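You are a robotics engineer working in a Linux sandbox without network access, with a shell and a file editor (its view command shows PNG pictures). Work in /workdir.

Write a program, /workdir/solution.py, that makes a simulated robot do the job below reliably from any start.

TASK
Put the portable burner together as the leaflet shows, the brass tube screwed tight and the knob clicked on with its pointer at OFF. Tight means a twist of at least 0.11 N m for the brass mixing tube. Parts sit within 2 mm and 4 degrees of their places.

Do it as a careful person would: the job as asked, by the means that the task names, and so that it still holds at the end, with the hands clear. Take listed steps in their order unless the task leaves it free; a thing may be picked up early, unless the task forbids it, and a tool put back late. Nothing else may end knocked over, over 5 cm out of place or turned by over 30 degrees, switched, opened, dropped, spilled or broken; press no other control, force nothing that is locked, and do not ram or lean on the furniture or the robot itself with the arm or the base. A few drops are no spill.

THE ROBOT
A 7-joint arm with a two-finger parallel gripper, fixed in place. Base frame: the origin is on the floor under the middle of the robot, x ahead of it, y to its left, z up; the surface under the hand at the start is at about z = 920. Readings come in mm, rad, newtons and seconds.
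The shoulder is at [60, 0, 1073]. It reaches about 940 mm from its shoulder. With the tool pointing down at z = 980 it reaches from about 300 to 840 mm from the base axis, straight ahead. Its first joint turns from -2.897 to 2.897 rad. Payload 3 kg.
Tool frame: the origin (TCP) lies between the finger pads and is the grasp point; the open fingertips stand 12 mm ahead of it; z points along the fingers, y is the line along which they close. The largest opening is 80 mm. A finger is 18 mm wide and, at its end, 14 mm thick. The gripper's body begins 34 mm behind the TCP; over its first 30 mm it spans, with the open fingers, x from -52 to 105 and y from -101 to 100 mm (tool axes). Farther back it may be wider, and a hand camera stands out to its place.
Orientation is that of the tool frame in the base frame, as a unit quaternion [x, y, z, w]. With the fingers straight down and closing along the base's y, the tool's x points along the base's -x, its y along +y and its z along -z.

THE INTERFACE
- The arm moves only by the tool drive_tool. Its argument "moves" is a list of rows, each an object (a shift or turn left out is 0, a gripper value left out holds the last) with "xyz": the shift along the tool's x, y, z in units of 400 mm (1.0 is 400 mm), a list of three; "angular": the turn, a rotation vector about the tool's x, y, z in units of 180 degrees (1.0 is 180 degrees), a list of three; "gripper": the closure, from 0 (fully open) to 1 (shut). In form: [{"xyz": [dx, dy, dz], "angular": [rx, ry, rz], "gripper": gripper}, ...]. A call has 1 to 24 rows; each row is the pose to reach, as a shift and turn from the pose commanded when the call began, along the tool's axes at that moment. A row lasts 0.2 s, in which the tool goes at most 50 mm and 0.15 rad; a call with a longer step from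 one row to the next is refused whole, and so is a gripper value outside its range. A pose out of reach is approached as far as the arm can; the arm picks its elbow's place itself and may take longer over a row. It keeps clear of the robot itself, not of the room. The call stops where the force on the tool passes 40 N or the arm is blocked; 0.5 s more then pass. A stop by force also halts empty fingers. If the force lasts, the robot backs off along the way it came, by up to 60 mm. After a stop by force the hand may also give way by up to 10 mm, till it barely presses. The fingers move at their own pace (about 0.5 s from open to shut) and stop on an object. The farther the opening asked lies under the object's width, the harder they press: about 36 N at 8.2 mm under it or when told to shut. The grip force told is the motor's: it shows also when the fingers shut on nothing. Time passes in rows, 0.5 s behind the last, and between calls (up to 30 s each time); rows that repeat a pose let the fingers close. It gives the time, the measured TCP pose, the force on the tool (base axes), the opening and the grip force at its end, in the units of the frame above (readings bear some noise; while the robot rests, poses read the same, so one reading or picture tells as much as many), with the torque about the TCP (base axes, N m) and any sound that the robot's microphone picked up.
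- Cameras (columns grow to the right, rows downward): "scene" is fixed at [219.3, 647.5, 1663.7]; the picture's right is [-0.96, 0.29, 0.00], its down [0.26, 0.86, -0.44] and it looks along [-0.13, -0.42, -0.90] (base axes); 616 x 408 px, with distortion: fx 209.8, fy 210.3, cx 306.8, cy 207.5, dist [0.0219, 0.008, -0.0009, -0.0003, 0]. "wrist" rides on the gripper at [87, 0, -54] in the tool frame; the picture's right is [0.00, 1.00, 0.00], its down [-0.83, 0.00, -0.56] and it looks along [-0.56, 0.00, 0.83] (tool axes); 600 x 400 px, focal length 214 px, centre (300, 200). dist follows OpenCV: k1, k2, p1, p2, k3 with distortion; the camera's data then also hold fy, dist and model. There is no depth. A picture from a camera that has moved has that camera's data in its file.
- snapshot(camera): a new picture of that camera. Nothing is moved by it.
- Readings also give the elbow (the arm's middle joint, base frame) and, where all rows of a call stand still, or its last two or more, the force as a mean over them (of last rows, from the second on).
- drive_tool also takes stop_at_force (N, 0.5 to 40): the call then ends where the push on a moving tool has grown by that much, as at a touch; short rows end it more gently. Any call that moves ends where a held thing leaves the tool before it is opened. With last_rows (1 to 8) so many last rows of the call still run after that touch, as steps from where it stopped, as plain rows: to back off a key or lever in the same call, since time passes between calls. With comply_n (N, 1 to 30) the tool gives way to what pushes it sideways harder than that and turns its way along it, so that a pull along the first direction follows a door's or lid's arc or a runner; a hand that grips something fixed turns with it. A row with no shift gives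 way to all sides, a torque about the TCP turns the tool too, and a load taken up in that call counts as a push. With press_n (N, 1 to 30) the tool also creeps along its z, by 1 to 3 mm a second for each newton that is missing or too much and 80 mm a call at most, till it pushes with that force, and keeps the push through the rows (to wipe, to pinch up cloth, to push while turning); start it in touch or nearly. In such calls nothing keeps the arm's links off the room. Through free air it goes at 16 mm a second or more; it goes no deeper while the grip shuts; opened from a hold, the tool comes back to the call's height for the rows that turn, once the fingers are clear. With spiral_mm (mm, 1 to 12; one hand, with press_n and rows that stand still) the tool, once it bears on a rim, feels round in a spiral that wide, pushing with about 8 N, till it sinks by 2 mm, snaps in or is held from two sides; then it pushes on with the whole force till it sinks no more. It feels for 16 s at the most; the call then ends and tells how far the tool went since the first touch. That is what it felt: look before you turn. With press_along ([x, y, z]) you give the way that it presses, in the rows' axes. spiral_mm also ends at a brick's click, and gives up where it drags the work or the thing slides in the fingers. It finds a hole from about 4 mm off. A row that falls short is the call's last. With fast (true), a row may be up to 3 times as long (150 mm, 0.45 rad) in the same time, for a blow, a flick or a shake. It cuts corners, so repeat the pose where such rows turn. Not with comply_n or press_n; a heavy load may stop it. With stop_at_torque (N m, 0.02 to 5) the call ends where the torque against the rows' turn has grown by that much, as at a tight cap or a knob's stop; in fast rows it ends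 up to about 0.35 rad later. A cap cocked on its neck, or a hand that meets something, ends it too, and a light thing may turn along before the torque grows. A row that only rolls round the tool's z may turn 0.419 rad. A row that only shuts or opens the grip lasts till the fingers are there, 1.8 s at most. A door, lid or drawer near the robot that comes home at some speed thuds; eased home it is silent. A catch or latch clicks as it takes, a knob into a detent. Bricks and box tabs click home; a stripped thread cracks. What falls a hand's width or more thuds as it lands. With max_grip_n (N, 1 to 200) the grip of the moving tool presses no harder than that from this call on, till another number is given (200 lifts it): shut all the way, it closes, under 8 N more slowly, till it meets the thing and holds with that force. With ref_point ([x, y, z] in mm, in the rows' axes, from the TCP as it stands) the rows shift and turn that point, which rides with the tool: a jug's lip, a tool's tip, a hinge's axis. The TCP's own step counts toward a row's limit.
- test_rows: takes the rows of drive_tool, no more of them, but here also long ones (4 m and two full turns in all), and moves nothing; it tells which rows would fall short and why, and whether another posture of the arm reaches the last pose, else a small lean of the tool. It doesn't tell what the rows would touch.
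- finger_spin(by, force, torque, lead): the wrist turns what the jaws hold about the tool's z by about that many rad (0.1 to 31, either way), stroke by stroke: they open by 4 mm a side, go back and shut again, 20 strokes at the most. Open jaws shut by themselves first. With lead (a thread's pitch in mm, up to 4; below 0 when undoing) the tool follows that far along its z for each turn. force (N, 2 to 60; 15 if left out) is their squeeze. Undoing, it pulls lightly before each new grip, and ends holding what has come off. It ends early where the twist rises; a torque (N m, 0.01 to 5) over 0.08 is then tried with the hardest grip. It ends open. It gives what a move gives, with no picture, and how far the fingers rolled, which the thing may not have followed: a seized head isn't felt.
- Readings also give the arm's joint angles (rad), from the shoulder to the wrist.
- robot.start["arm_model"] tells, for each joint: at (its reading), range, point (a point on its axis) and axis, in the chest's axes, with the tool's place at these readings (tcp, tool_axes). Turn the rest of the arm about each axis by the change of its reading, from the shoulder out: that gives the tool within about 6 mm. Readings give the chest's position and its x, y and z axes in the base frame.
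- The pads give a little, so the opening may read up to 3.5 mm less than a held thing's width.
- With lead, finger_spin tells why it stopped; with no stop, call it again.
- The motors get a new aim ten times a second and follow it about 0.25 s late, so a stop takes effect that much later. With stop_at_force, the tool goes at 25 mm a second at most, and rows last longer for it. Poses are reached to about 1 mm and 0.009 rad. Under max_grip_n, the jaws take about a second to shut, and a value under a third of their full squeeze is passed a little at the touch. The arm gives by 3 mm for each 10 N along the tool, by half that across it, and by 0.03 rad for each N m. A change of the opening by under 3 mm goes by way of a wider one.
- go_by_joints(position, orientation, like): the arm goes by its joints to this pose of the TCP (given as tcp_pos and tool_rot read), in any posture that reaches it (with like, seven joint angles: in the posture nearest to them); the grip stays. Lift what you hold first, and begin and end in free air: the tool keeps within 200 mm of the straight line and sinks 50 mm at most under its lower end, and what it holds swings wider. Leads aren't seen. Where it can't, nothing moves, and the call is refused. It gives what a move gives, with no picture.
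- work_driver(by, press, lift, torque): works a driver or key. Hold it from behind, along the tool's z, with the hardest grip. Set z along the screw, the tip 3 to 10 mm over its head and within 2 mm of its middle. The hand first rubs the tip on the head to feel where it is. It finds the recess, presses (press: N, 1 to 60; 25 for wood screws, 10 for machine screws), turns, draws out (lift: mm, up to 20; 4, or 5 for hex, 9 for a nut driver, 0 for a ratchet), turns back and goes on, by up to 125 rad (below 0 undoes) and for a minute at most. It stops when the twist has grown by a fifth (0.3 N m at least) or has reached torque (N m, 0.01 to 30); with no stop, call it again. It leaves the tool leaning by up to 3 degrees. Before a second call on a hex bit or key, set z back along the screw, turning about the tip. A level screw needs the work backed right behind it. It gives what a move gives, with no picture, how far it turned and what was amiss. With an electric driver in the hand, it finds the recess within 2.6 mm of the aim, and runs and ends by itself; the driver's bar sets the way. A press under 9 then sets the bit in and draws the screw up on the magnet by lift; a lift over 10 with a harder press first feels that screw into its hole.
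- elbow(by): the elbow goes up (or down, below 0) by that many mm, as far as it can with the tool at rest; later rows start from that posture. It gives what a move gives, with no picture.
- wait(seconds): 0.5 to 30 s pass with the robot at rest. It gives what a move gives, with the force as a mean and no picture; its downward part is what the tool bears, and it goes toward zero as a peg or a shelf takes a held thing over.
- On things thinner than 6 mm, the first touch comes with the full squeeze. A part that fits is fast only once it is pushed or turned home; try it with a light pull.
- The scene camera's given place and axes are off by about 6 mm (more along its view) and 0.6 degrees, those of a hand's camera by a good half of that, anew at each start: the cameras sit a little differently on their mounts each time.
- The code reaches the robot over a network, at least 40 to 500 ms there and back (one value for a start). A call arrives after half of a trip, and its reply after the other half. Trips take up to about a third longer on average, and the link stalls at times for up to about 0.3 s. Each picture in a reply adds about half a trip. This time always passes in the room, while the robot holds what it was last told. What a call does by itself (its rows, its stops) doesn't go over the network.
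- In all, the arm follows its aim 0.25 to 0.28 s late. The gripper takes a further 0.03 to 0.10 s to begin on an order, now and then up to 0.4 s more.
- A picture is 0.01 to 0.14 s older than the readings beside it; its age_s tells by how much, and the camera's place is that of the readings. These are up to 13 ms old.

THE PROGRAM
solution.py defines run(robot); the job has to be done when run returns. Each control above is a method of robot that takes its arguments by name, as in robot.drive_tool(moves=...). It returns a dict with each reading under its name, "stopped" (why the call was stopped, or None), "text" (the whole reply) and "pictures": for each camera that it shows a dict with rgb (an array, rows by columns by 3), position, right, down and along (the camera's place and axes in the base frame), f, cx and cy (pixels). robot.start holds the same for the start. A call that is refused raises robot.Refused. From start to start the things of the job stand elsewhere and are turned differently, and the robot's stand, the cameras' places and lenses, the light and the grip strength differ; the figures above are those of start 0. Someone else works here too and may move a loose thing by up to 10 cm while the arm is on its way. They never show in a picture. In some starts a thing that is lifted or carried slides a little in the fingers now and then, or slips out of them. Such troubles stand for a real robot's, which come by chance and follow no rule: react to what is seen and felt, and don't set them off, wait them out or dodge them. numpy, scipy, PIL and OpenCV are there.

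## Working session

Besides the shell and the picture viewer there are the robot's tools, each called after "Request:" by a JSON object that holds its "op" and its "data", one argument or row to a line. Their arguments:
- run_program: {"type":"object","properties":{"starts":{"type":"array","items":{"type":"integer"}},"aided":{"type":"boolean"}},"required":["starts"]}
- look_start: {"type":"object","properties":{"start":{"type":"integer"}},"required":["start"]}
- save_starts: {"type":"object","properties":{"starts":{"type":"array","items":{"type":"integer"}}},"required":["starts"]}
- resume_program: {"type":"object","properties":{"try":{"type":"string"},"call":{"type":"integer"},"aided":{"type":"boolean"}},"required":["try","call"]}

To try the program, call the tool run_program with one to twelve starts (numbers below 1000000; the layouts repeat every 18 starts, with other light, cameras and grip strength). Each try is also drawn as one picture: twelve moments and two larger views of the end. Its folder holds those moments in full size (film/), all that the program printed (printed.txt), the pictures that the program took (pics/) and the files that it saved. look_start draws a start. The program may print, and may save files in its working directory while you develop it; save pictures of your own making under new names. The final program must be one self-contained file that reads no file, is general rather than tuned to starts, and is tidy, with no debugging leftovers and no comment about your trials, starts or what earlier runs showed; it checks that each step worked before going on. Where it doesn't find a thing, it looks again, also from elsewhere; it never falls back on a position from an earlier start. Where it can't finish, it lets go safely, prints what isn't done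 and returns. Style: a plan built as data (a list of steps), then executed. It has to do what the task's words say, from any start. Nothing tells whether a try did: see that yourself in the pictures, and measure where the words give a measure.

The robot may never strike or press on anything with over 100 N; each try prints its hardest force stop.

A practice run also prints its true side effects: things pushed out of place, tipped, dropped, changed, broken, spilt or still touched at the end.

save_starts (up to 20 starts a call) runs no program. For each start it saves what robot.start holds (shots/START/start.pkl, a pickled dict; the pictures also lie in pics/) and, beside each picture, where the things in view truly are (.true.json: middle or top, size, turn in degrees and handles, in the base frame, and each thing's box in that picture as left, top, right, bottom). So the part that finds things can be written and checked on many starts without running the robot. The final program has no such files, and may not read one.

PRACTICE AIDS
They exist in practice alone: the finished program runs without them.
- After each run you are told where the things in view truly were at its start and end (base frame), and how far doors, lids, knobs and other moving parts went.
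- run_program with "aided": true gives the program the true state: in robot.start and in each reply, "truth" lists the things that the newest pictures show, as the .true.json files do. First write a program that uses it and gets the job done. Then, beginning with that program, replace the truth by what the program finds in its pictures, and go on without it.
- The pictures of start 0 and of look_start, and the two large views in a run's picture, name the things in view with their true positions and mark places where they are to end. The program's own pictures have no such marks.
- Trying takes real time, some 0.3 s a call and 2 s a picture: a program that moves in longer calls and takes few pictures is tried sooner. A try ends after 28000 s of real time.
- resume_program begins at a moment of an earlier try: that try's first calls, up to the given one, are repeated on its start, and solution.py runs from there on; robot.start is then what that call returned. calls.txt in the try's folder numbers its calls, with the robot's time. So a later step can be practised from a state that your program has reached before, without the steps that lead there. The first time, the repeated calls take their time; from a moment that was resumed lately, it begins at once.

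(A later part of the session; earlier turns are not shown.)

View /workdir/v/a.png

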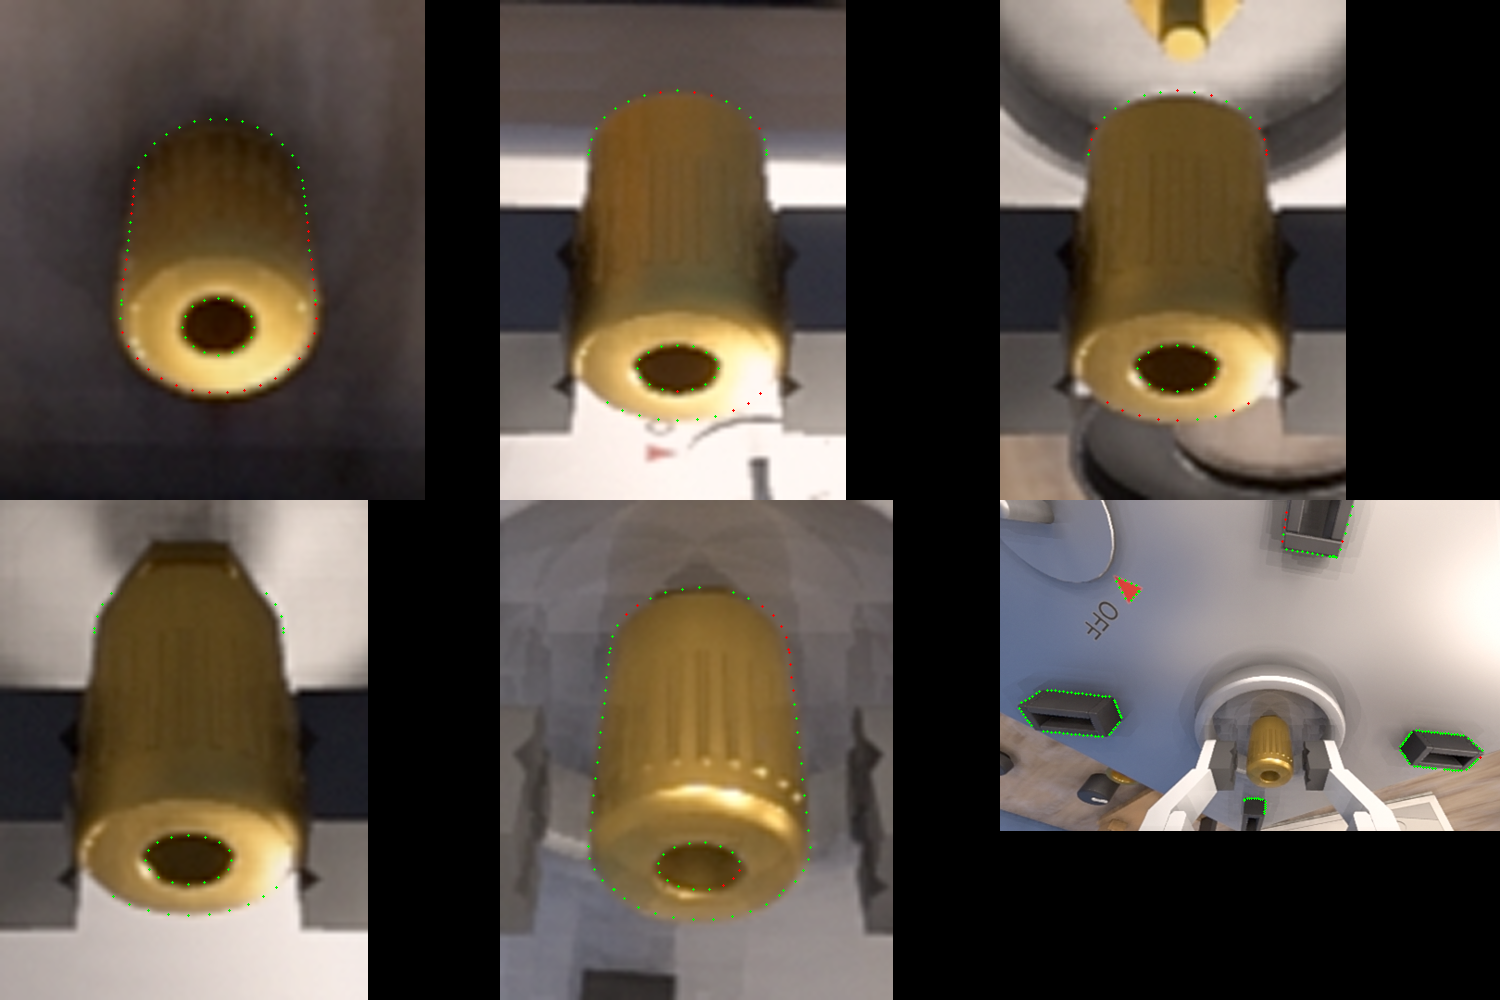

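```bash
cd /workdir && ls && wc -l src/*.py dev/*.py && cat src/00_head.py src/05_paint.py src/10_solids.py
```

```text
dev
pics
runs
shots
solution.py
src
start0
tools_view.py
v
   72 src/00_head.py
   22 src/05_paint.py
  108 src/10_solids.py
   43 src/15_models.py
  139 src/20_vision.py
   83 src/30_arm.py
   49 dev/ba.py
   61 dev/base.py
   19 dev/dbg.py
   15 dev/e1.py
   27 dev/e2.py
   21 dev/e3.py
   37 dev/e4.py
   23 dev/e5.py
   69 dev/lib.py
   34 dev/meas.py
   19 dev/mont.py
   21 dev/ortho.py
  862 total
"""Puts the portable burner together as its leaflet shows.

Every part is found by fitting its outline to the hand camera's pictures, is
measured again in the fingers, set down by feel and checked in its place.
Lengths are in mm, angles in degrees, poses are 4 x 4 matrices.
"""
from dataclasses import dataclass

import cv2
import numpy as np
from scipy import ndimage
from scipy.optimize import least_squares
from scipy.spatial.transform import Rotation


# ---------------------------------------------------------------- poses

def pose(xyz=(0, 0, 0), turn=(0, 0, 0)):
    """A shift and a rotation vector in degrees, as a matrix."""
    T = np.eye(4)
    T[:3, :3] = Rotation.from_rotvec(np.radians(turn)).as_matrix()
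    T[:3, 3] = xyz
    return T


def flat(x, y, z, yaw=0.0):
    return pose((x, y, z), (0, 0, yaw))


def inv(T):
    return np.linalg.inv(T)


def apply(T, points):
    return np.asarray(points, float) @ T[:3, :3].T + T[:3, 3]


def turn_of(T):
    return np.degrees(Rotation.from_matrix(T[:3, :3]).as_rotvec())


def yaw_of(T):
    return np.degrees(np.arctan2(T[1, 0], T[0, 0]))


def tilt_of(T):
    return np.degrees(np.arccos(np.clip(T[2, 2], -1, 1)))


def wrap(angle):
    return (angle + 180) % 360 - 180


def unit(v):
    v = np.asarray(v, float)
    return v / np.maximum(np.linalg.norm(v, axis=-1, keepdims=True), 1e-9)


def heading(angle):
    a = np.radians(angle)
    return np.stack([np.cos(a), np.sin(a), 0 * a], -1)


def shifted(T, by):
    return pose(by) @ T


def apart(A, B):
    """The level distance between two poses."""
    return np.linalg.norm(A[:2, 3] - B[:2, 3])


# ---------------------------------------------------------------- paints

COUNTER, IRON, BRASS, STEEL, RIM, SHADE, WOOD, WHITE, RED, HIDDEN = range(10)

GREY, YELLOWNESS, REDNESS = (0.33, 0.34, 0.33), (0.25, 0.15, -1.0), (0.6, -0.6, -0.4)


def contrast_table():
    """For two paints: the mix of red, green and blue that is higher on the first than on the second."""
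    table = np.zeros((HIDDEN + 1, HIDDEN + 1, 3))
    pairs = [(p, IRON, GREY) for p in (COUNTER, STEEL, RIM, WHITE)]
    pairs += [(BRASS, p, YELLOWNESS) for p in (COUNTER, STEEL, RIM, SHADE)]
    pairs += [(BRASS, IRON, (0.8, 0.3, -0.5)), (WOOD, IRON, (0.7, 0.3, 0)), (WOOD, COUNTER, (0.8, 0.2, -1.0)),
              (RIM, SHADE, GREY), (RIM, COUNTER, (-0.3, 0.2, 0.8)), (RED, STEEL, REDNESS)]
    for high, low, mix in pairs:
        table[high, low], table[low, high] = mix, np.negative(mix)
    return table


CONTRAST = contrast_table()


# ---------------------------------------------------------------- shapes

class Spun:
    """A closed (radius, height) outline spun about z; a paint for each of its sides."""

    def __init__(self, outline, paint, at=np.eye(4)):
        self.a = np.array(outline, float)
        self.b = np.roll(self.a, -1, 0)
        self.paints = np.broadcast_to(paint, len(self.a))
        self.at = at

    def hit(self, eye, rays):
        """How far each ray goes till it meets the solid, and the paint there."""
        far = np.full((len(self.a), len(rays)), np.inf)
        for k, ((r0, z0), (r1, z1)) in enumerate(zip(self.a, self.b)):
            if z0 == z1:
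                t = (z0 - eye[2]) / rays[:, 2]
                r = np.linalg.norm(eye[:2] + t[:, None] * rays[:, :2], axis=1)
                far[k] = np.where(((r - r0) * (r - r1) <= 0) & (t > 0), t, np.inf)
            elif r0 or r1:
                slope = (r1 - r0) / (z1 - z0)
                r, dr = r0 + slope * (eye[2] - z0), slope * rays[:, 2]
                a = (rays[:, :2] ** 2).sum(1) - dr ** 2
                b = rays[:, :2] @ eye[:2] - r * dr
                root = np.sqrt(b * b - a * (eye[:2] @ eye[:2] - r * r))
                for t in ((-b - root) / a, (-b + root) / a):
                    z = eye[2] + t * rays[:, 2]
                    far[k] = np.where(((z - z0) * (z - z1) <= 0) & (t > 0) & (t < far[k]), t, far[k])
        return far.min(0), self.paints[far.argmin(0)]

    def edges(self, eye, spacing):
        """Points and directions along its rims and along its sides as the eye sees them."""
        points, along = [], []
        for (r0, z0), (r1, z1) in zip(self.a, self.b):
            if r0 > 0:
                angles = np.linspace(0, 360, int(np.clip(2 * np.pi * r0 / spacing, 16, 120)), endpoint=False)
                points.append(r0 * heading(angles) + (0, 0, z0))
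                along.append(heading(angles + 90))
            if r0 == r1 and 0 < r0 < np.hypot(*eye[:2]) and z1 - z0 > 2:
                heights = np.arange(z0 + 1, z1 - 0.5, spacing)
                for side in (-1, 1):
                    angle = np.arctan2(eye[1], eye[0]) + side * np.arccos(r0 / np.hypot(*eye[:2]))
                    points.append(r0 * heading(np.degrees(angle)) + np.outer(heights, (0, 0, 1)))
                    along.append(np.tile((0.0, 0, 1), (len(heights), 1)))
        return np.concatenate(points), np.concatenate(along)


class Plate:
    """A closed (x, z) outline, drawn out along y to the given thickness."""

    def __init__(self, outline, thick, paint, at=np.eye(4)):
        self.a = np.array(outline, float)
        self.b = np.roll(self.a, -1, 0)
        self.half, self.paint, self.at = thick / 2, paint, at

    def hit(self, eye, rays):
        far = np.full(len(rays), np.inf)
        t_face = (np.copysign(self.half, eye[1]) - eye[1]) / rays[:, 1]
        x, z = eye[0] + t_face * rays[:, 0], eye[2] + t_face * rays[:, 2]
        on_face = np.zeros(len(rays), bool)
        for (x0, z0), (x1, z1) in zip(self.a, self.b):
            on_face ^= ((z0 > z) != (z1 > z)) & (x < x0 + (z - z0) * (x1 - x0) / (z1 - z0))
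            cross = rays[:, 0] * (z1 - z0) - rays[:, 2] * (x1 - x0)
            t = ((x0 - eye[0]) * (z1 - z0) - (z0 - eye[2]) * (x1 - x0)) / cross
            s = ((x0 - eye[0]) * rays[:, 2] - (z0 - eye[2]) * rays[:, 0]) / cross
            met = (s >= 0) & (s <= 1) & (t > 0) & (t < far) & (abs(eye[1] + t * rays[:, 1]) <= self.half)
            far = np.where(met, t, far)
        far = np.where(on_face & (t_face > 0) & (t_face < far), t_face, far)
        return far, np.full(len(rays), self.paint)

    def edges(self, eye, spacing):
        lines = []
        for (x0, z0), (x1, z1) in zip(self.a, self.b):
            h = self.half
            lines += [((x0, y, z0), (x1, y, z1)) for y in (-h, h)] + [((x0, -h, z0), (x0, h, z0))]
        points, along = [np.zeros((0, 3))], [np.zeros((0, 3))]
        for start, end in np.array(lines):
            length = np.linalg.norm(end - start)
            if length > 2.5:
                n = int(np.clip(length / spacing, 1, 30))
                share = 0.5 + (np.arange(n) + 0.5 - n / 2) / n * (length - 2) / length
                points.append(start + np.outer(share, end - start))
                along.append(np.tile(unit(end - start), (n, 1)))
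        return np.concatenate(points), np.concatenate(along)


def block(x0, x1, thick, z0, z1, paint, at=np.eye(4)):
    return Plate([(x0, z0), (x1, z0), (x1, z1), (x0, z1)], thick, paint, at)


def disc(radius, z0, z1, paint, at=np.eye(4)):
    return Spun([(0, z0), (radius, z0), (radius, z1), (0, z1)], paint, at)


def cast(eye, rays, bodies):
    """For each ray: the distance to the first thing met, its paint and its index in bodies."""
    far = np.full(len(rays), np.inf)
    paint, owner = np.full(len(rays), COUNTER), np.full(len(rays), -1)
    with np.errstate(all="ignore"):
        for k, (shape, T) in enumerate(bodies):
            for solid in shape:
                back = inv(T @ solid.at)
                t, p = solid.hit(apply(back, eye), rays @ back[:3, :3].T)
                nearer = t < far
                far[nearer], paint[nearer], owner[nearer] = t[nearer], p[nearer], k
    return far, paint, owner
```

```bash
cd /workdir && cat src/15_models.py src/20_vision.py src/30_arm.py
```

```text
# ---------------------------------------------------------------- the hand and the parts

CAMERA_ON_TOOL = pose((86.45, 0, -53.8), (0, -34.2, 0)) @ pose(turn=(0, 0, 90))
POINT_DOWN = pose(turn=(0, 180, 0))
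SHOULDER = np.array([60.0, 0, 1073])
TABLE_Z = 920.0
CASE_HEIGHT = 58.0
SLOT_ANGLES = (45, 135, 225, 315)
LYING = pose(turn=(-90, 0, 0))


def gripper_shape(gap):
    """What the hand hides in its own camera's pictures, with a little to spare."""
    finger = [(-1, 13), (15.5, 13), (17, -6), (28, -22), (28, -36), (12, -36), (10, -20), (-1, -7)]
    finger = np.add(finger, (gap / 2, 0))
    return [Plate(finger, 22, HIDDEN, flat(0, 0, 0, side)) for side in (90, -90)] + [
        block(-30, 24, 220, -100, -31, HIDDEN)]


# The case's frame: the foot of the jet, with y pointing from the valve stem to the jet.
CASE = [block(84.8, 119.3, 16.6, 0, 12.8, IRON, flat(0, 0, 0, a)) for a in SLOT_ANGLES] + [
    Plate([(0, -96.1), (4.5, -87.4), (-4.5, -87.4)], 0.2, RED, flat(0, 0, 0.4) @ LYING),
    Plate(8.6 * heading(np.arange(30, 390, 60))[:, :2], 3.6, BRASS, flat(0, 0, 1.8) @ LYING),
    disc(3.4, 0, 13, BRASS),
    Spun([(31, 0), (39, 0), (39, 12), (31, 12)], STEEL),
    block(-117, 117, 255, -CASE_HEIGHT, 0, STEEL, flat(0, -20, 0))]

REST_SLOTS = [flat(78 * sx, 27 * sy, 12, 90 - 90 * sx) for sx in (-1, 1) for sy in (-1, 1)]
REST = [block(-100, 100, 89, 0, 12, WOOD)] + [block(-21, 21, 23, 0, 13, WOOD, T) for T in REST_SLOTS]

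TUBE = [Spun([(4, 0), (11, 0), (11, 26.5), (9.5, 28), (4, 28)], [BRASS] * 4 + [IRON])]
DRIP_RING = [Spun([(41.8, 0), (75.8, 0), (75.8, 15.8), (72.5, 15.8), (72.5, 3), (44, 3), (44, 7.3), (41.8, 7.3)], IRON)]
LARGE_CROWN = [Spun([(28.3, 0), (30.5, 0), (30.5, 6), (48, 6), (48, 24), (43.5, 24), (43.5, 13), (33.2, 13),
                     (33.2, 24), (28.3, 24)], [SHADE] * 4 + [RIM] + [SHADE] * 3 + [RIM, SHADE])]
CAP_RING = [Spun([(28.7, 6.5), (36, 6.5), (36, 0), (41, 0), (41, 6.5), (48.9, 6.5), (48.9, 12.3), (47, 14),
                  (28.7, 14)], IRON)]
SMALL_CROWN = [disc(17, 0, 28, BRASS)]
SMALL_CAP = [Spun([(0, 0), (11, 0), (11, 7), (18.9, 7), (18.9, 13.4), (17.4, 15), (0, 15)], IRON)]
WOK_FINGER = [Plate([(-12.8, 0), (12.8, 0), (12.8, 82.5), (11.3, 83.8), (2.4, 83.8), (-57, 64.4), (-57, 58.3),
                     (-10.5, 58.3), (-7.6, 55.3), (-12.8, 13)], 7.7, IRON)]
KNOB = [Spun([(0, 0), (17.8, 0), (17.8, 20.2), (16.3, 21.7), (0, 21.7)], IRON), block(0.2, 16.1, 4.8, 21.6, 22, WHITE)]


# ---------------------------------------------------------------- fitting outlines to pictures

class View:
    """One picture with its camera; for the hand's camera also with the tool's pose and opening."""

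    def __init__(self, picture, mount=np.eye(4), gap=None):
        self.rgb = np.asarray(picture["rgb"], np.float32)
        left, _, right = np.linalg.svd(np.stack([picture[k] for k in ("right", "down", "along")], 1))
        self.given = pose(picture["position"])
        self.given[:3, :3] = left @ right
        self.camera = self.given @ mount
        self.focal = np.array([picture["f"], picture.get("fy", picture["f"])])
        self.centre = np.array([picture["cx"], picture["cy"]]) - 0.5
        self.dist = picture.get("dist")
        self.tool = self.given @ inv(CAMERA_ON_TOOL)
        self.own = [] if gap is None else [(gripper_shape(gap), self.tool)]

    @property
    def eye(self):
        return self.camera[:3, 3]

    def pixels(self, points, camera=None):
        q = apply(inv(self.camera if camera is None else camera), points)
        xy = q[..., :2] / np.maximum(q[..., 2:], 1.0)
        if self.dist is not None:
            k1, k2, p1, p2, k3 = self.dist
            x, y = xy[..., 0], xy[..., 1]
            r = np.minimum(x * x + y * y, 4.0)
            grow = 1 + r * (k1 + r * (k2 + r * k3))
            xy = np.stack([x * grow + 2 * p1 * x * y + p2 * (r + 2 * x * x),
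                           y * grow + p1 * (r + 2 * y * y) + 2 * p2 * x * y], -1)
        return xy * self.focal + self.centre

    def within(self, pixels, margin=3):
        return ((pixels > margin) & (pixels < np.array(self.rgb.shape[1::-1]) - 1 - margin)).all(-1)

    def colours(self, pixels, image=None):
        image = self.rgb if image is None else image
        at = np.clip(pixels, -9, 9999).reshape(-1, 2).astype(np.float32)
        count = len(at)
        at = np.resize(at, (count // 1024 + 1, 1024, 2))
        found = cv2.remap(image, at, None, cv2.INTER_LINEAR, borderMode=cv2.BORDER_REPLICATE)
        return found.reshape(-1, *image.shape[2:])[:count].reshape(pixels.shape[:-1] + image.shape[2:])


class Outline:
    """Those edges of a body that show in a view as a change of paint."""

    def __init__(self, view, shape, T, others=(), spacing=2.0):
        self.view = view
        points, along = [], []
        for solid in shape:
            p, a = solid.edges(apply(inv(T @ solid.at), view.eye), spacing)
            points.append(apply(solid.at, p))
            along.append(a @ solid.at[:3, :3].T)
        points, along = np.concatenate(points), np.concatenate(along)
        sight = apply(T, points) - view.eye
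        depth = np.linalg.norm(sight, axis=1)
        across = unit(np.cross(sight, along @ T[:3, :3].T)) * (depth / view.focal[0])[:, None]
        bodies = [(shape, T)] + list(others) + view.own
        rays = unit(np.concatenate([sight + k * across for k in (0.15, -0.15, 2.2, -2.2)]))
        far, paint, owner = (a.reshape(4, -1) for a in cast(view.eye, rays, bodies))
        first = far[:2].argmin(0), np.arange(len(points))
        mix = CONTRAST[paint[0], paint[1]]
        keep = (owner[first] == 0) & (abs(far[first] - depth) < 4) & mix.any(1)
        keep &= (paint[0] == paint[2]) & (paint[1] == paint[3]) & view.within(view.pixels(sight + view.eye), 5)
        self.points, self.along, self.mix = points[keep], along[keep], mix[keep]
        self.across = across[keep] @ T[:3, :3]

    def search(self, T, reach, camera=None):
        """Looks across each edge for its step in colour, up to reach pixels away."""
        at = self.view.pixels(apply(T, self.points), camera)
        along = unit(self.view.pixels(apply(T, self.points + 0.1 * self.along), camera) - at)
        normal = along[:, ::-1] * (1, -1)
        side = self.view.pixels(apply(T, self.points + self.across), camera) - at
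        self.normal = normal * np.sign((side * normal).sum(1))[:, None]
        steps = np.arange(-reach - 2, reach + 2.1, 0.5)
        line = at[:, None] + steps[:, None] * self.normal[:, None]
        colour = sum(self.view.colours(line + k * along[:, None]) for k in (-1, 0, 1)) / 3
        rise = 2 * ndimage.gaussian_filter1d((colour * self.mix[:, None]).sum(2), 1.2, order=1, mode="nearest")
        peak = (rise >= np.roll(rise, 1, 1)) & (rise >= np.roll(rise, -1, 1)) & (abs(steps) <= reach)
        best = np.clip((peak * rise * np.exp(-0.5 * (steps / reach) ** 2)).argmax(1), 1, len(steps) - 2)
        rows = np.arange(len(at))
        before, top, after = (rise[rows, best + k] for k in (-1, 0, 1))
        self.strength = np.where(peak[rows, best], top, 0) / (20 + colour[rows, best].mean(1))
        offset = steps[best] + 0.25 * np.clip((before - after) / np.minimum(before - 2 * top + after, -1e-6), -2, 2)
        self.found = at + offset[:, None] * self.normal
        self.weight = np.clip((self.strength - 0.015) / 0.08, 0, 1)

    def misses(self, T, camera=None):
        return ((self.view.pixels(apply(T, self.points), camera) - self.found) * self.normal).sum(1)


@dataclass
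class Fit:
    pose: np.ndarray
    share: float      # of the edge points, the share that lies on a step in colour
    count: int        # how many edge points showed
    mount: np.ndarray


def fit(views, shape, T, slack, others=(), reaches=(8, 4, 2, 2), mount_slack=None):
    """Fits a body's pose to the views.

    slack is how far each of its three shifts and turns may be off, along its own axes (0: it is known).
    With mount_slack, the camera's seat on the hand is fitted as well.
    """
    slack = np.concatenate([slack, np.zeros(6) if mount_slack is None else mount_slack])
    free = slack > 0

    def unpack(x):
        full = np.zeros(12)
        full[free] = x * slack[free]
        return T @ pose(full[:3], full[3:6]), pose(full[6:9], full[9:])

    def misses(x):
        body, mount = unpack(x)
        return np.concatenate([o.misses(body, o.view.camera @ mount) for o in outlines])

    x, outlines = np.zeros(free.sum()), []
    for k, reach in enumerate(reaches):
        body, mount = unpack(x)
        if k % 2 == 0:
            outlines = [o for o in (Outline(v, shape, body, others) for v in views) if len(o.points)]
            if not outlines:
                return Fit(T, 0.0, 0, np.eye(4))
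        for o in outlines:
            o.search(body, reach, o.view.camera @ mount)
        weight = np.concatenate([o.weight for o in outlines])
        for scale in (reach / 2, reach / 3, reach / 4, reach / 5):
            r = misses(x)
            J = np.stack([misses(x + 0.01 * e) - r for e in np.eye(len(x))], 1) / 0.01
            w = weight / (1 + (r / scale) ** 2) ** 2
            x = x - np.linalg.solve(J.T @ (J * w[:, None]) + np.eye(len(x)), J.T @ (w * r) + x)
    body, mount = unpack(x)
    good = (abs(misses(x)) < 0.9) & (weight > 0.15)
    return Fit(body, good.mean(), len(good), mount)


# ---------------------------------------------------------------- moving the arm

def tool_down(xyz, yaw):
    return flat(*xyz, yaw) @ POINT_DOWN


def tool_yaw(T):
    """The way the hand faces, seen from above: from its camera towards its fingers."""
    return yaw_of(T @ POINT_DOWN)


def bearing(T):
    return np.degrees(np.arctan2(T[1, 3] - SHOULDER[1], T[0, 3] - SHOULDER[0]))


def wrist_turn(T):
    """The hand's yaw against the line from the shoulder; the last joint allows -119 to 209."""
    return wrap(tool_yaw(T) - bearing(T) - 45) + 45


class Arm:
    """The robot, driven by poses in the base frame."""

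    def __init__(self, robot):
        self.robot = robot
        self.mount = np.eye(4)
        self.note(robot.start)
        self.aim = self.at

    def note(self, reply):
        self.reply = reply
        self.at = pose(reply["tcp_pos"])
        self.at[:3, :3] = Rotation.from_quat(reply["tool_rot"]).as_matrix()
        self.gap = reply["finger_gap"]
        self.force = np.array(reply["wrist_force"])
        return reply

    def drive(self, poses, gap=None, **options):
        """Runs through the poses in one call; tells whether it was stopped."""
        rows = []
        for T in poses:
            step = inv(self.aim) @ T
            rows.append({"xyz": (step[:3, 3] / 400).tolist(), "angular": (turn_of(step) / 180).tolist()})
            if gap is not None:
                rows[-1]["gripper"] = float(np.clip(1 - gap / 80, 0, 1))
        reply = self.note(self.robot.drive_tool(moves=rows, **options))
        lost = np.linalg.norm(self.at[:3, 3] - poses[-1][:3, 3]) > 6 or "press_n" in options
        self.aim = self.at if reply["stopped"] or lost else poses[-1]
        return bool(reply["stopped"])

    def line(self, goal, pace):
        """Poses along a straight line, gentle at both ends, turning the way the wrist allows."""
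        start = self.aim
        spin = wrist_turn(goal) - wrist_turn(start) + wrap(bearing(goal) - bearing(start))
        lean = turn_of(flat(0, 0, 0, -spin) @ goal @ inv(start))
        way = goal[:3, 3] - start[:3, 3]
        need = max(np.linalg.norm(way) / pace, (abs(spin) + np.linalg.norm(lean)) / 8.3)
        count = 1
        while (steps := np.minimum(np.minimum(np.arange(count), np.arange(count)[::-1]) + 1, 3) / 3).sum() < need:
            count += 1
        poses = []
        for share in np.cumsum(steps) / steps.sum():
            T = flat(0, 0, 0, share * spin) @ pose(turn=share * lean) @ start
            T[:3, 3] = start[:3, 3] + share * way
            poses.append(T)
        return poses

    def move(self, goal, pace=42, gap=None, **options):
        """Goes straight to the goal at up to pace mm a row; tells whether it was stopped."""
        poses = self.line(goal, pace) + [goal]
        while poses:
            if self.drive(poses[:24], gap, **options):
                return True
            poses = self.line(goal, pace) + [goal] if len(poses) > 24 else []
        return False

    def open_to(self, gap, **options):
        self.drive([self.aim], gap, **options)

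    def look(self):
        return View(self.robot.snapshot(camera="wrist")["pictures"]["wrist"], self.mount, self.gap)
```

```bash
cd /workdir && cat dev/dbg.py dev/lib.py dev/e5.py dev/mont.py tools_view.py
```

```text
import pickle as _pk
np.set_printoptions(suppress=True, linewidth=200, precision=2)
_n = [0]
def _keep(tag, pic, arm):
    _n[0] += 1
    _pk.dump({'pic': pic, 'mount': arm.mount, 'gap': arm.gap, 'at': arm.at}, open(f'snap_{_n[0]:03d}_{tag}.pkl', 'wb'))
def snap(arm, tag, cam='wrist'):
    rep = arm.robot.snapshot(camera=cam); pic = rep['pictures'][cam]; _keep(tag, pic, arm); arm.truth = rep.get('truth')
    return View(pic, arm.mount, arm.gap) if cam == 'wrist' else View(pic)
_SKIP = ('clock', 'tcp_pos', 'tool_rot', 'wrist_force', 'moment', 'finger_gap', 'grip_force', 'joint', 'elbow', 'chest')
def show(arm, tag):
    r = arm.reply
    print(f"{tag:10s} t={r['clock']} p={arm.at[:3,3]} e={arm.at[:3,3]-arm.aim[:3,3]} F={r['wrist_force']} M={r['moment']} gap={r['finger_gap']} g={r['grip_force']} q3={r['joint angles'][2]}", ' | '.join(l for l in r['text'].split('\n') if not l.startswith(_SKIP)))
def desc(T): return f"{T[:3,3]} yaw={yaw_of(T):.1f} zax={T[:2,2]*57.3}"
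M1 = pose((0.1, 2.16, -0.76), (0.1, -0.21, 0))
TC1 = flat(457.56, 33.4, 978.5, -91.63)
def truth(arm, name):
    for t in arm.truth or []:
        if t['name'] == name: print('   truth', name, t['centre'], t['yaw'], t['tilt'], t['foot_top_z'])
import glob,pickle,sys
for f in sorted(glob.glob('/workdir/src/*.py')): exec(compile(open(f).read(),f,'exec'))
from PIL import Image
np.set_printoptions(suppress=True,linewidth=200,precision=2)
def load(f): return pickle.load(open(f,'rb'))
def overlay(view,items,scale=4,pad=25,others=(),box=None,gamma=1.3):
    """items: (shape,T)"""
    os_=[]
    for k,(shape,T) in enumerate(items):
        o=Outline(view,shape,T,list(others)+[b for j,b in enumerate(items) if j!=k])
        if len(o.points): o.search(T,2); os_.append((o,view.pixels(apply(T,o.points)),o.misses(T)))
    if box is None:
        if os_:
            P=np.concatenate([p for o,p,m in os_]); box=np.r_[np.maximum(P.min(0)-pad,0),P.max(0)+pad].astype(int)
        else: box=(0,0,600,400)
    im=view.rgb[box[1]:box[3],box[0]:box[2]]; im=(255*(im/255)**(1/gamma)).astype('u1')
    if scale>20: scale=scale/max(im.shape[:2])
    im=cv2.resize(im,None,fx=scale,fy=scale,interpolation=cv2.INTER_CUBIC)
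    for o,p,m in os_:
        for q,w,e in zip(p,o.weight,m):
            c=(0,255,0) if w>.15 and abs(e)<.9 else (255,0,0)
            cv2.circle(im,tuple(((q-box[:2]+.5)*scale-.5).round().astype(int).tolist()),1,c,-1)
    return im
def save(ims,out='/workdir/v/a.png',cols=2):
    h=max(i.shape[0] for i in ims); w=max(i.shape[1] for i in ims)
    W=np.zeros((h*((len(ims)+cols-1)//cols),w*cols,3),'u1')
    for k,i in enumerate(ims): W[(k//cols)*h:(k//cols)*h+i.shape[0],(k%cols)*w:(k%cols)*w+i.shape[1]]=i
    Image.fromarray(W).save(out)
def snaps(run): return {'_'.join(f.split('/')[-1].split('_')[2:])[:-4]:load(f) for f in sorted(glob.glob(f'/workdir/runs/{run}*/snap*.pkl'))}
def dimfit(views,make,d0,T,slack,others=(),mount_slack=np.zeros(6),dslack=1.0,iters=4):
    """fit dims too (dev only). make(d)->shape with the same topology"""
    d=np.array(d0,float); slack=np.r_[slack,mount_slack]; free=slack>0; x=np.zeros(free.sum()); dslack=np.broadcast_to(dslack,len(d))
    def unpack(x):
        full=np.zeros(12); full[free]=x*slack[free]; return T@pose(full[:3],full[3:6]),pose(full[6:9],full[9:])
    for it in range(iters):
        reach=(5,3,2,2,2,2,2)[it]
        body,mount=unpack(x); os_=[]; D=[]
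        for v in views:
            old=v.camera; v.camera=old@mount
            o=Outline(v,make(d),body,others); 
            if len(o.points):
                o.search(body,reach)
                # derivative of points wrt dims by nearest edge points
                def pts(dd):
                    P=[]
                    for s in make(dd): P.append(apply(s.at,s.edges(apply(inv(body@s.at),v.eye),2.0)[0]))
                    return np.concatenate(P)
                from scipy.spatial import cKDTree
                G=[]
                for k in range(len(d)):
                    e=np.eye(len(d))[k]*1e-4; P=pts(d+e); dist,i=cKDTree(P).query(o.points); g=(P[i]-o.points)/1e-4; g[dist>1e-3]=0; G.append(g)
                os_.append(o); D.append(np.array(G))
            v.camera=old
        P0=[o.points.copy() for o in os_]
        def res(y):
            body,mount=unpack(y[:len(x)]); out=[]
            for o,G,P in zip(os_,D,P0):
                o.points=P+np.einsum('k,kij->ij',y[len(x):],G); out.append(o.misses(body,o.view.camera@mount)*np.sqrt(o.weight))
            return np.concatenate(out+[y[:len(x)]*.5,(d+y[len(x):]-d0)/dslack*.5])
        r=least_squares(res,np.r_[x,0*d],loss='cauchy',f_scale=reach/5)
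        x=r.x[:len(x)]; d=d+r.x[len(x):]
    body,mount=unpack(x)
    print('dims',d,'pos',body[:3,3],'yaw %.2f tilt %.2f'%(yaw_of(body),tilt_of(body)),'mount',mount[:3,3],turn_of(mount),'med',np.median(abs(r.fun)).round(3),len(r.fun))
    return d,body,mount
def lsn(run): return sorted(glob.glob(f'/workdir/runs/{run}*/snap*.pkl'))
def vw(f):
    d=load(f); return View(d['pic'],d['mount'],d['gap']) if d['pic']['rgb'].shape[1]==600 else View(d['pic'])
TC1 = flat(457.56, 33.4, 978.5, -91.63)
def desc(T): return f"{T[:3,3]} yaw={yaw_of(T):.1f} zax={T[:2,2]*57.3}"
def run(robot):
    a = Arm(robot); a.mount = M1
    tube = flat(361.3, -135.3, 920)
    a.move(tool_down((361, -135, 1000), 90), gap=40); show(a, 'hover')
    v = snap(a, 'tube'); f = fit([v], TUBE, tube, [3, 3, 0, 0, 0, 0], [(CASE, TC1)]); print(desc(f.pose), f.share, f.count)
    G = tool_down(f.pose[:3, 3] + (0, 0, 24), 90)
    a.move(G, stop_at_force=8); show(a, 'down')
    a.open_to(0); show(a, 'shut')
    H = inv(a.at) @ f.pose
    a.move(shifted(G, (0, 0, 110)), 25); show(a, 'up')
    v = snap(a, 'held'); f = fit([v], TUBE, v.tool @ H, [2, 2, 2, 3, 3, 0], [(CASE, TC1)]); print(desc(inv(v.tool) @ f.pose @ POINT_DOWN), f.share, f.count)
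    H = inv(v.tool) @ f.pose
    a.move(tool_down(TC1[:3, 3] + (0, 0, 24 + 35), 90), 30); show(a, 'over')
    v = snap(a, 'over'); f = fit([v], TUBE, v.tool @ H, [2, 2, 2, 3, 3, 0], [(CASE, TC1)]); print(desc(inv(v.tool) @ f.pose @ POINT_DOWN), f.share, f.count)
    c = fit([v], CASE, TC1, [2, 2, 0, 0, 0, 1], [(TUBE, f.pose)]); print(desc(c.pose), c.share, c.count)
    a.move(tool_down(TC1[:3, 3] + (0, 0, 24 + 17), 90), 10); show(a, 'near')
    a.move(tool_down(TC1[:3, 3] + (0, 0, 24 + 0), 90), 2, stop_at_force=4); show(a, 'touch')
    v = snap(a, 'touch'); truth(a, 'brass mixing tube')
    a.drive([a.aim] * 3, press_n=5, spiral_mm=2); show(a, 'spiral')
    v = snap(a, 'spiral'); truth(a, 'brass mixing tube')
    for k in range(3):
        a.note(robot.finger_spin(by=20, force=20, torque=0.16, lead=1.0)); a.aim = a.at; show(a, 'spin')
        v = snap(a, 'spin'); truth(a, 'brass mixing tube')
import sys,glob,pickle
from PIL import Image, ImageDraw
def load(f): return pickle.load(open(f,'rb'))
def mont(fs,out,cols=2,crop=None,scale=1):
    ims=[]
    for f in fs:
        im=Image.fromarray(load(f)['pic']['rgb']) if f.endswith('pkl') else Image.open(f).convert('RGB')
        if crop: im=im.crop(crop)
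        if scale!=1: im=im.resize((int(im.width*scale),int(im.height*scale)),Image.LANCZOS)
        ImageDraw.Draw(im).text((3,3),f.split('/')[-1],fill=(255,255,0))
        ims.append(im)
    w=max(i.width for i in ims);h=max(i.height for i in ims)
    W=Image.new('RGB',(w*cols,h*((len(ims)+cols-1)//cols)))
    for i,im in enumerate(ims): W.paste(im,((i%cols)*w,(i//cols)*h))
    W.save(out)
if __name__=='__main__':
    import argparse
    ap=argparse.ArgumentParser(); ap.add_argument('files',nargs='+'); ap.add_argument('-o',default='v/a.png'); ap.add_argument('-c',type=int,default=2); ap.add_argument('-s',type=float,default=1); ap.add_argument('--crop',type=int,nargs=4)
    a=ap.parse_args(); mont(a.files,a.o,a.c,a.crop,a.s)
import json,sys
from PIL import Image
for s in range(18):
    t=json.load(open(f'shots/{s}/pics/000_scene.true.json'))['things']
    t2=json.load(open(f'shots/{s}/pics/000_wrist.true.json'))['things']
    import pickle
    d=pickle.load(open(f'shots/{s}/start.pkl','rb'))
    print('---',s,d['tcp_pos'],d['tool_rot'],d['chest position'],d['pictures']['scene']['position'],d['pictures']['scene']['rgb'].shape,d['pictures']['scene']['f'],d['pictures']['wrist']['rgb'].shape,d['pictures']['wrist']['f'])
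    for x in t: print('   ',x['name'],x['centre'],x['size'],x['yaw'],x['tilt'],x['foot_top_z'])
```

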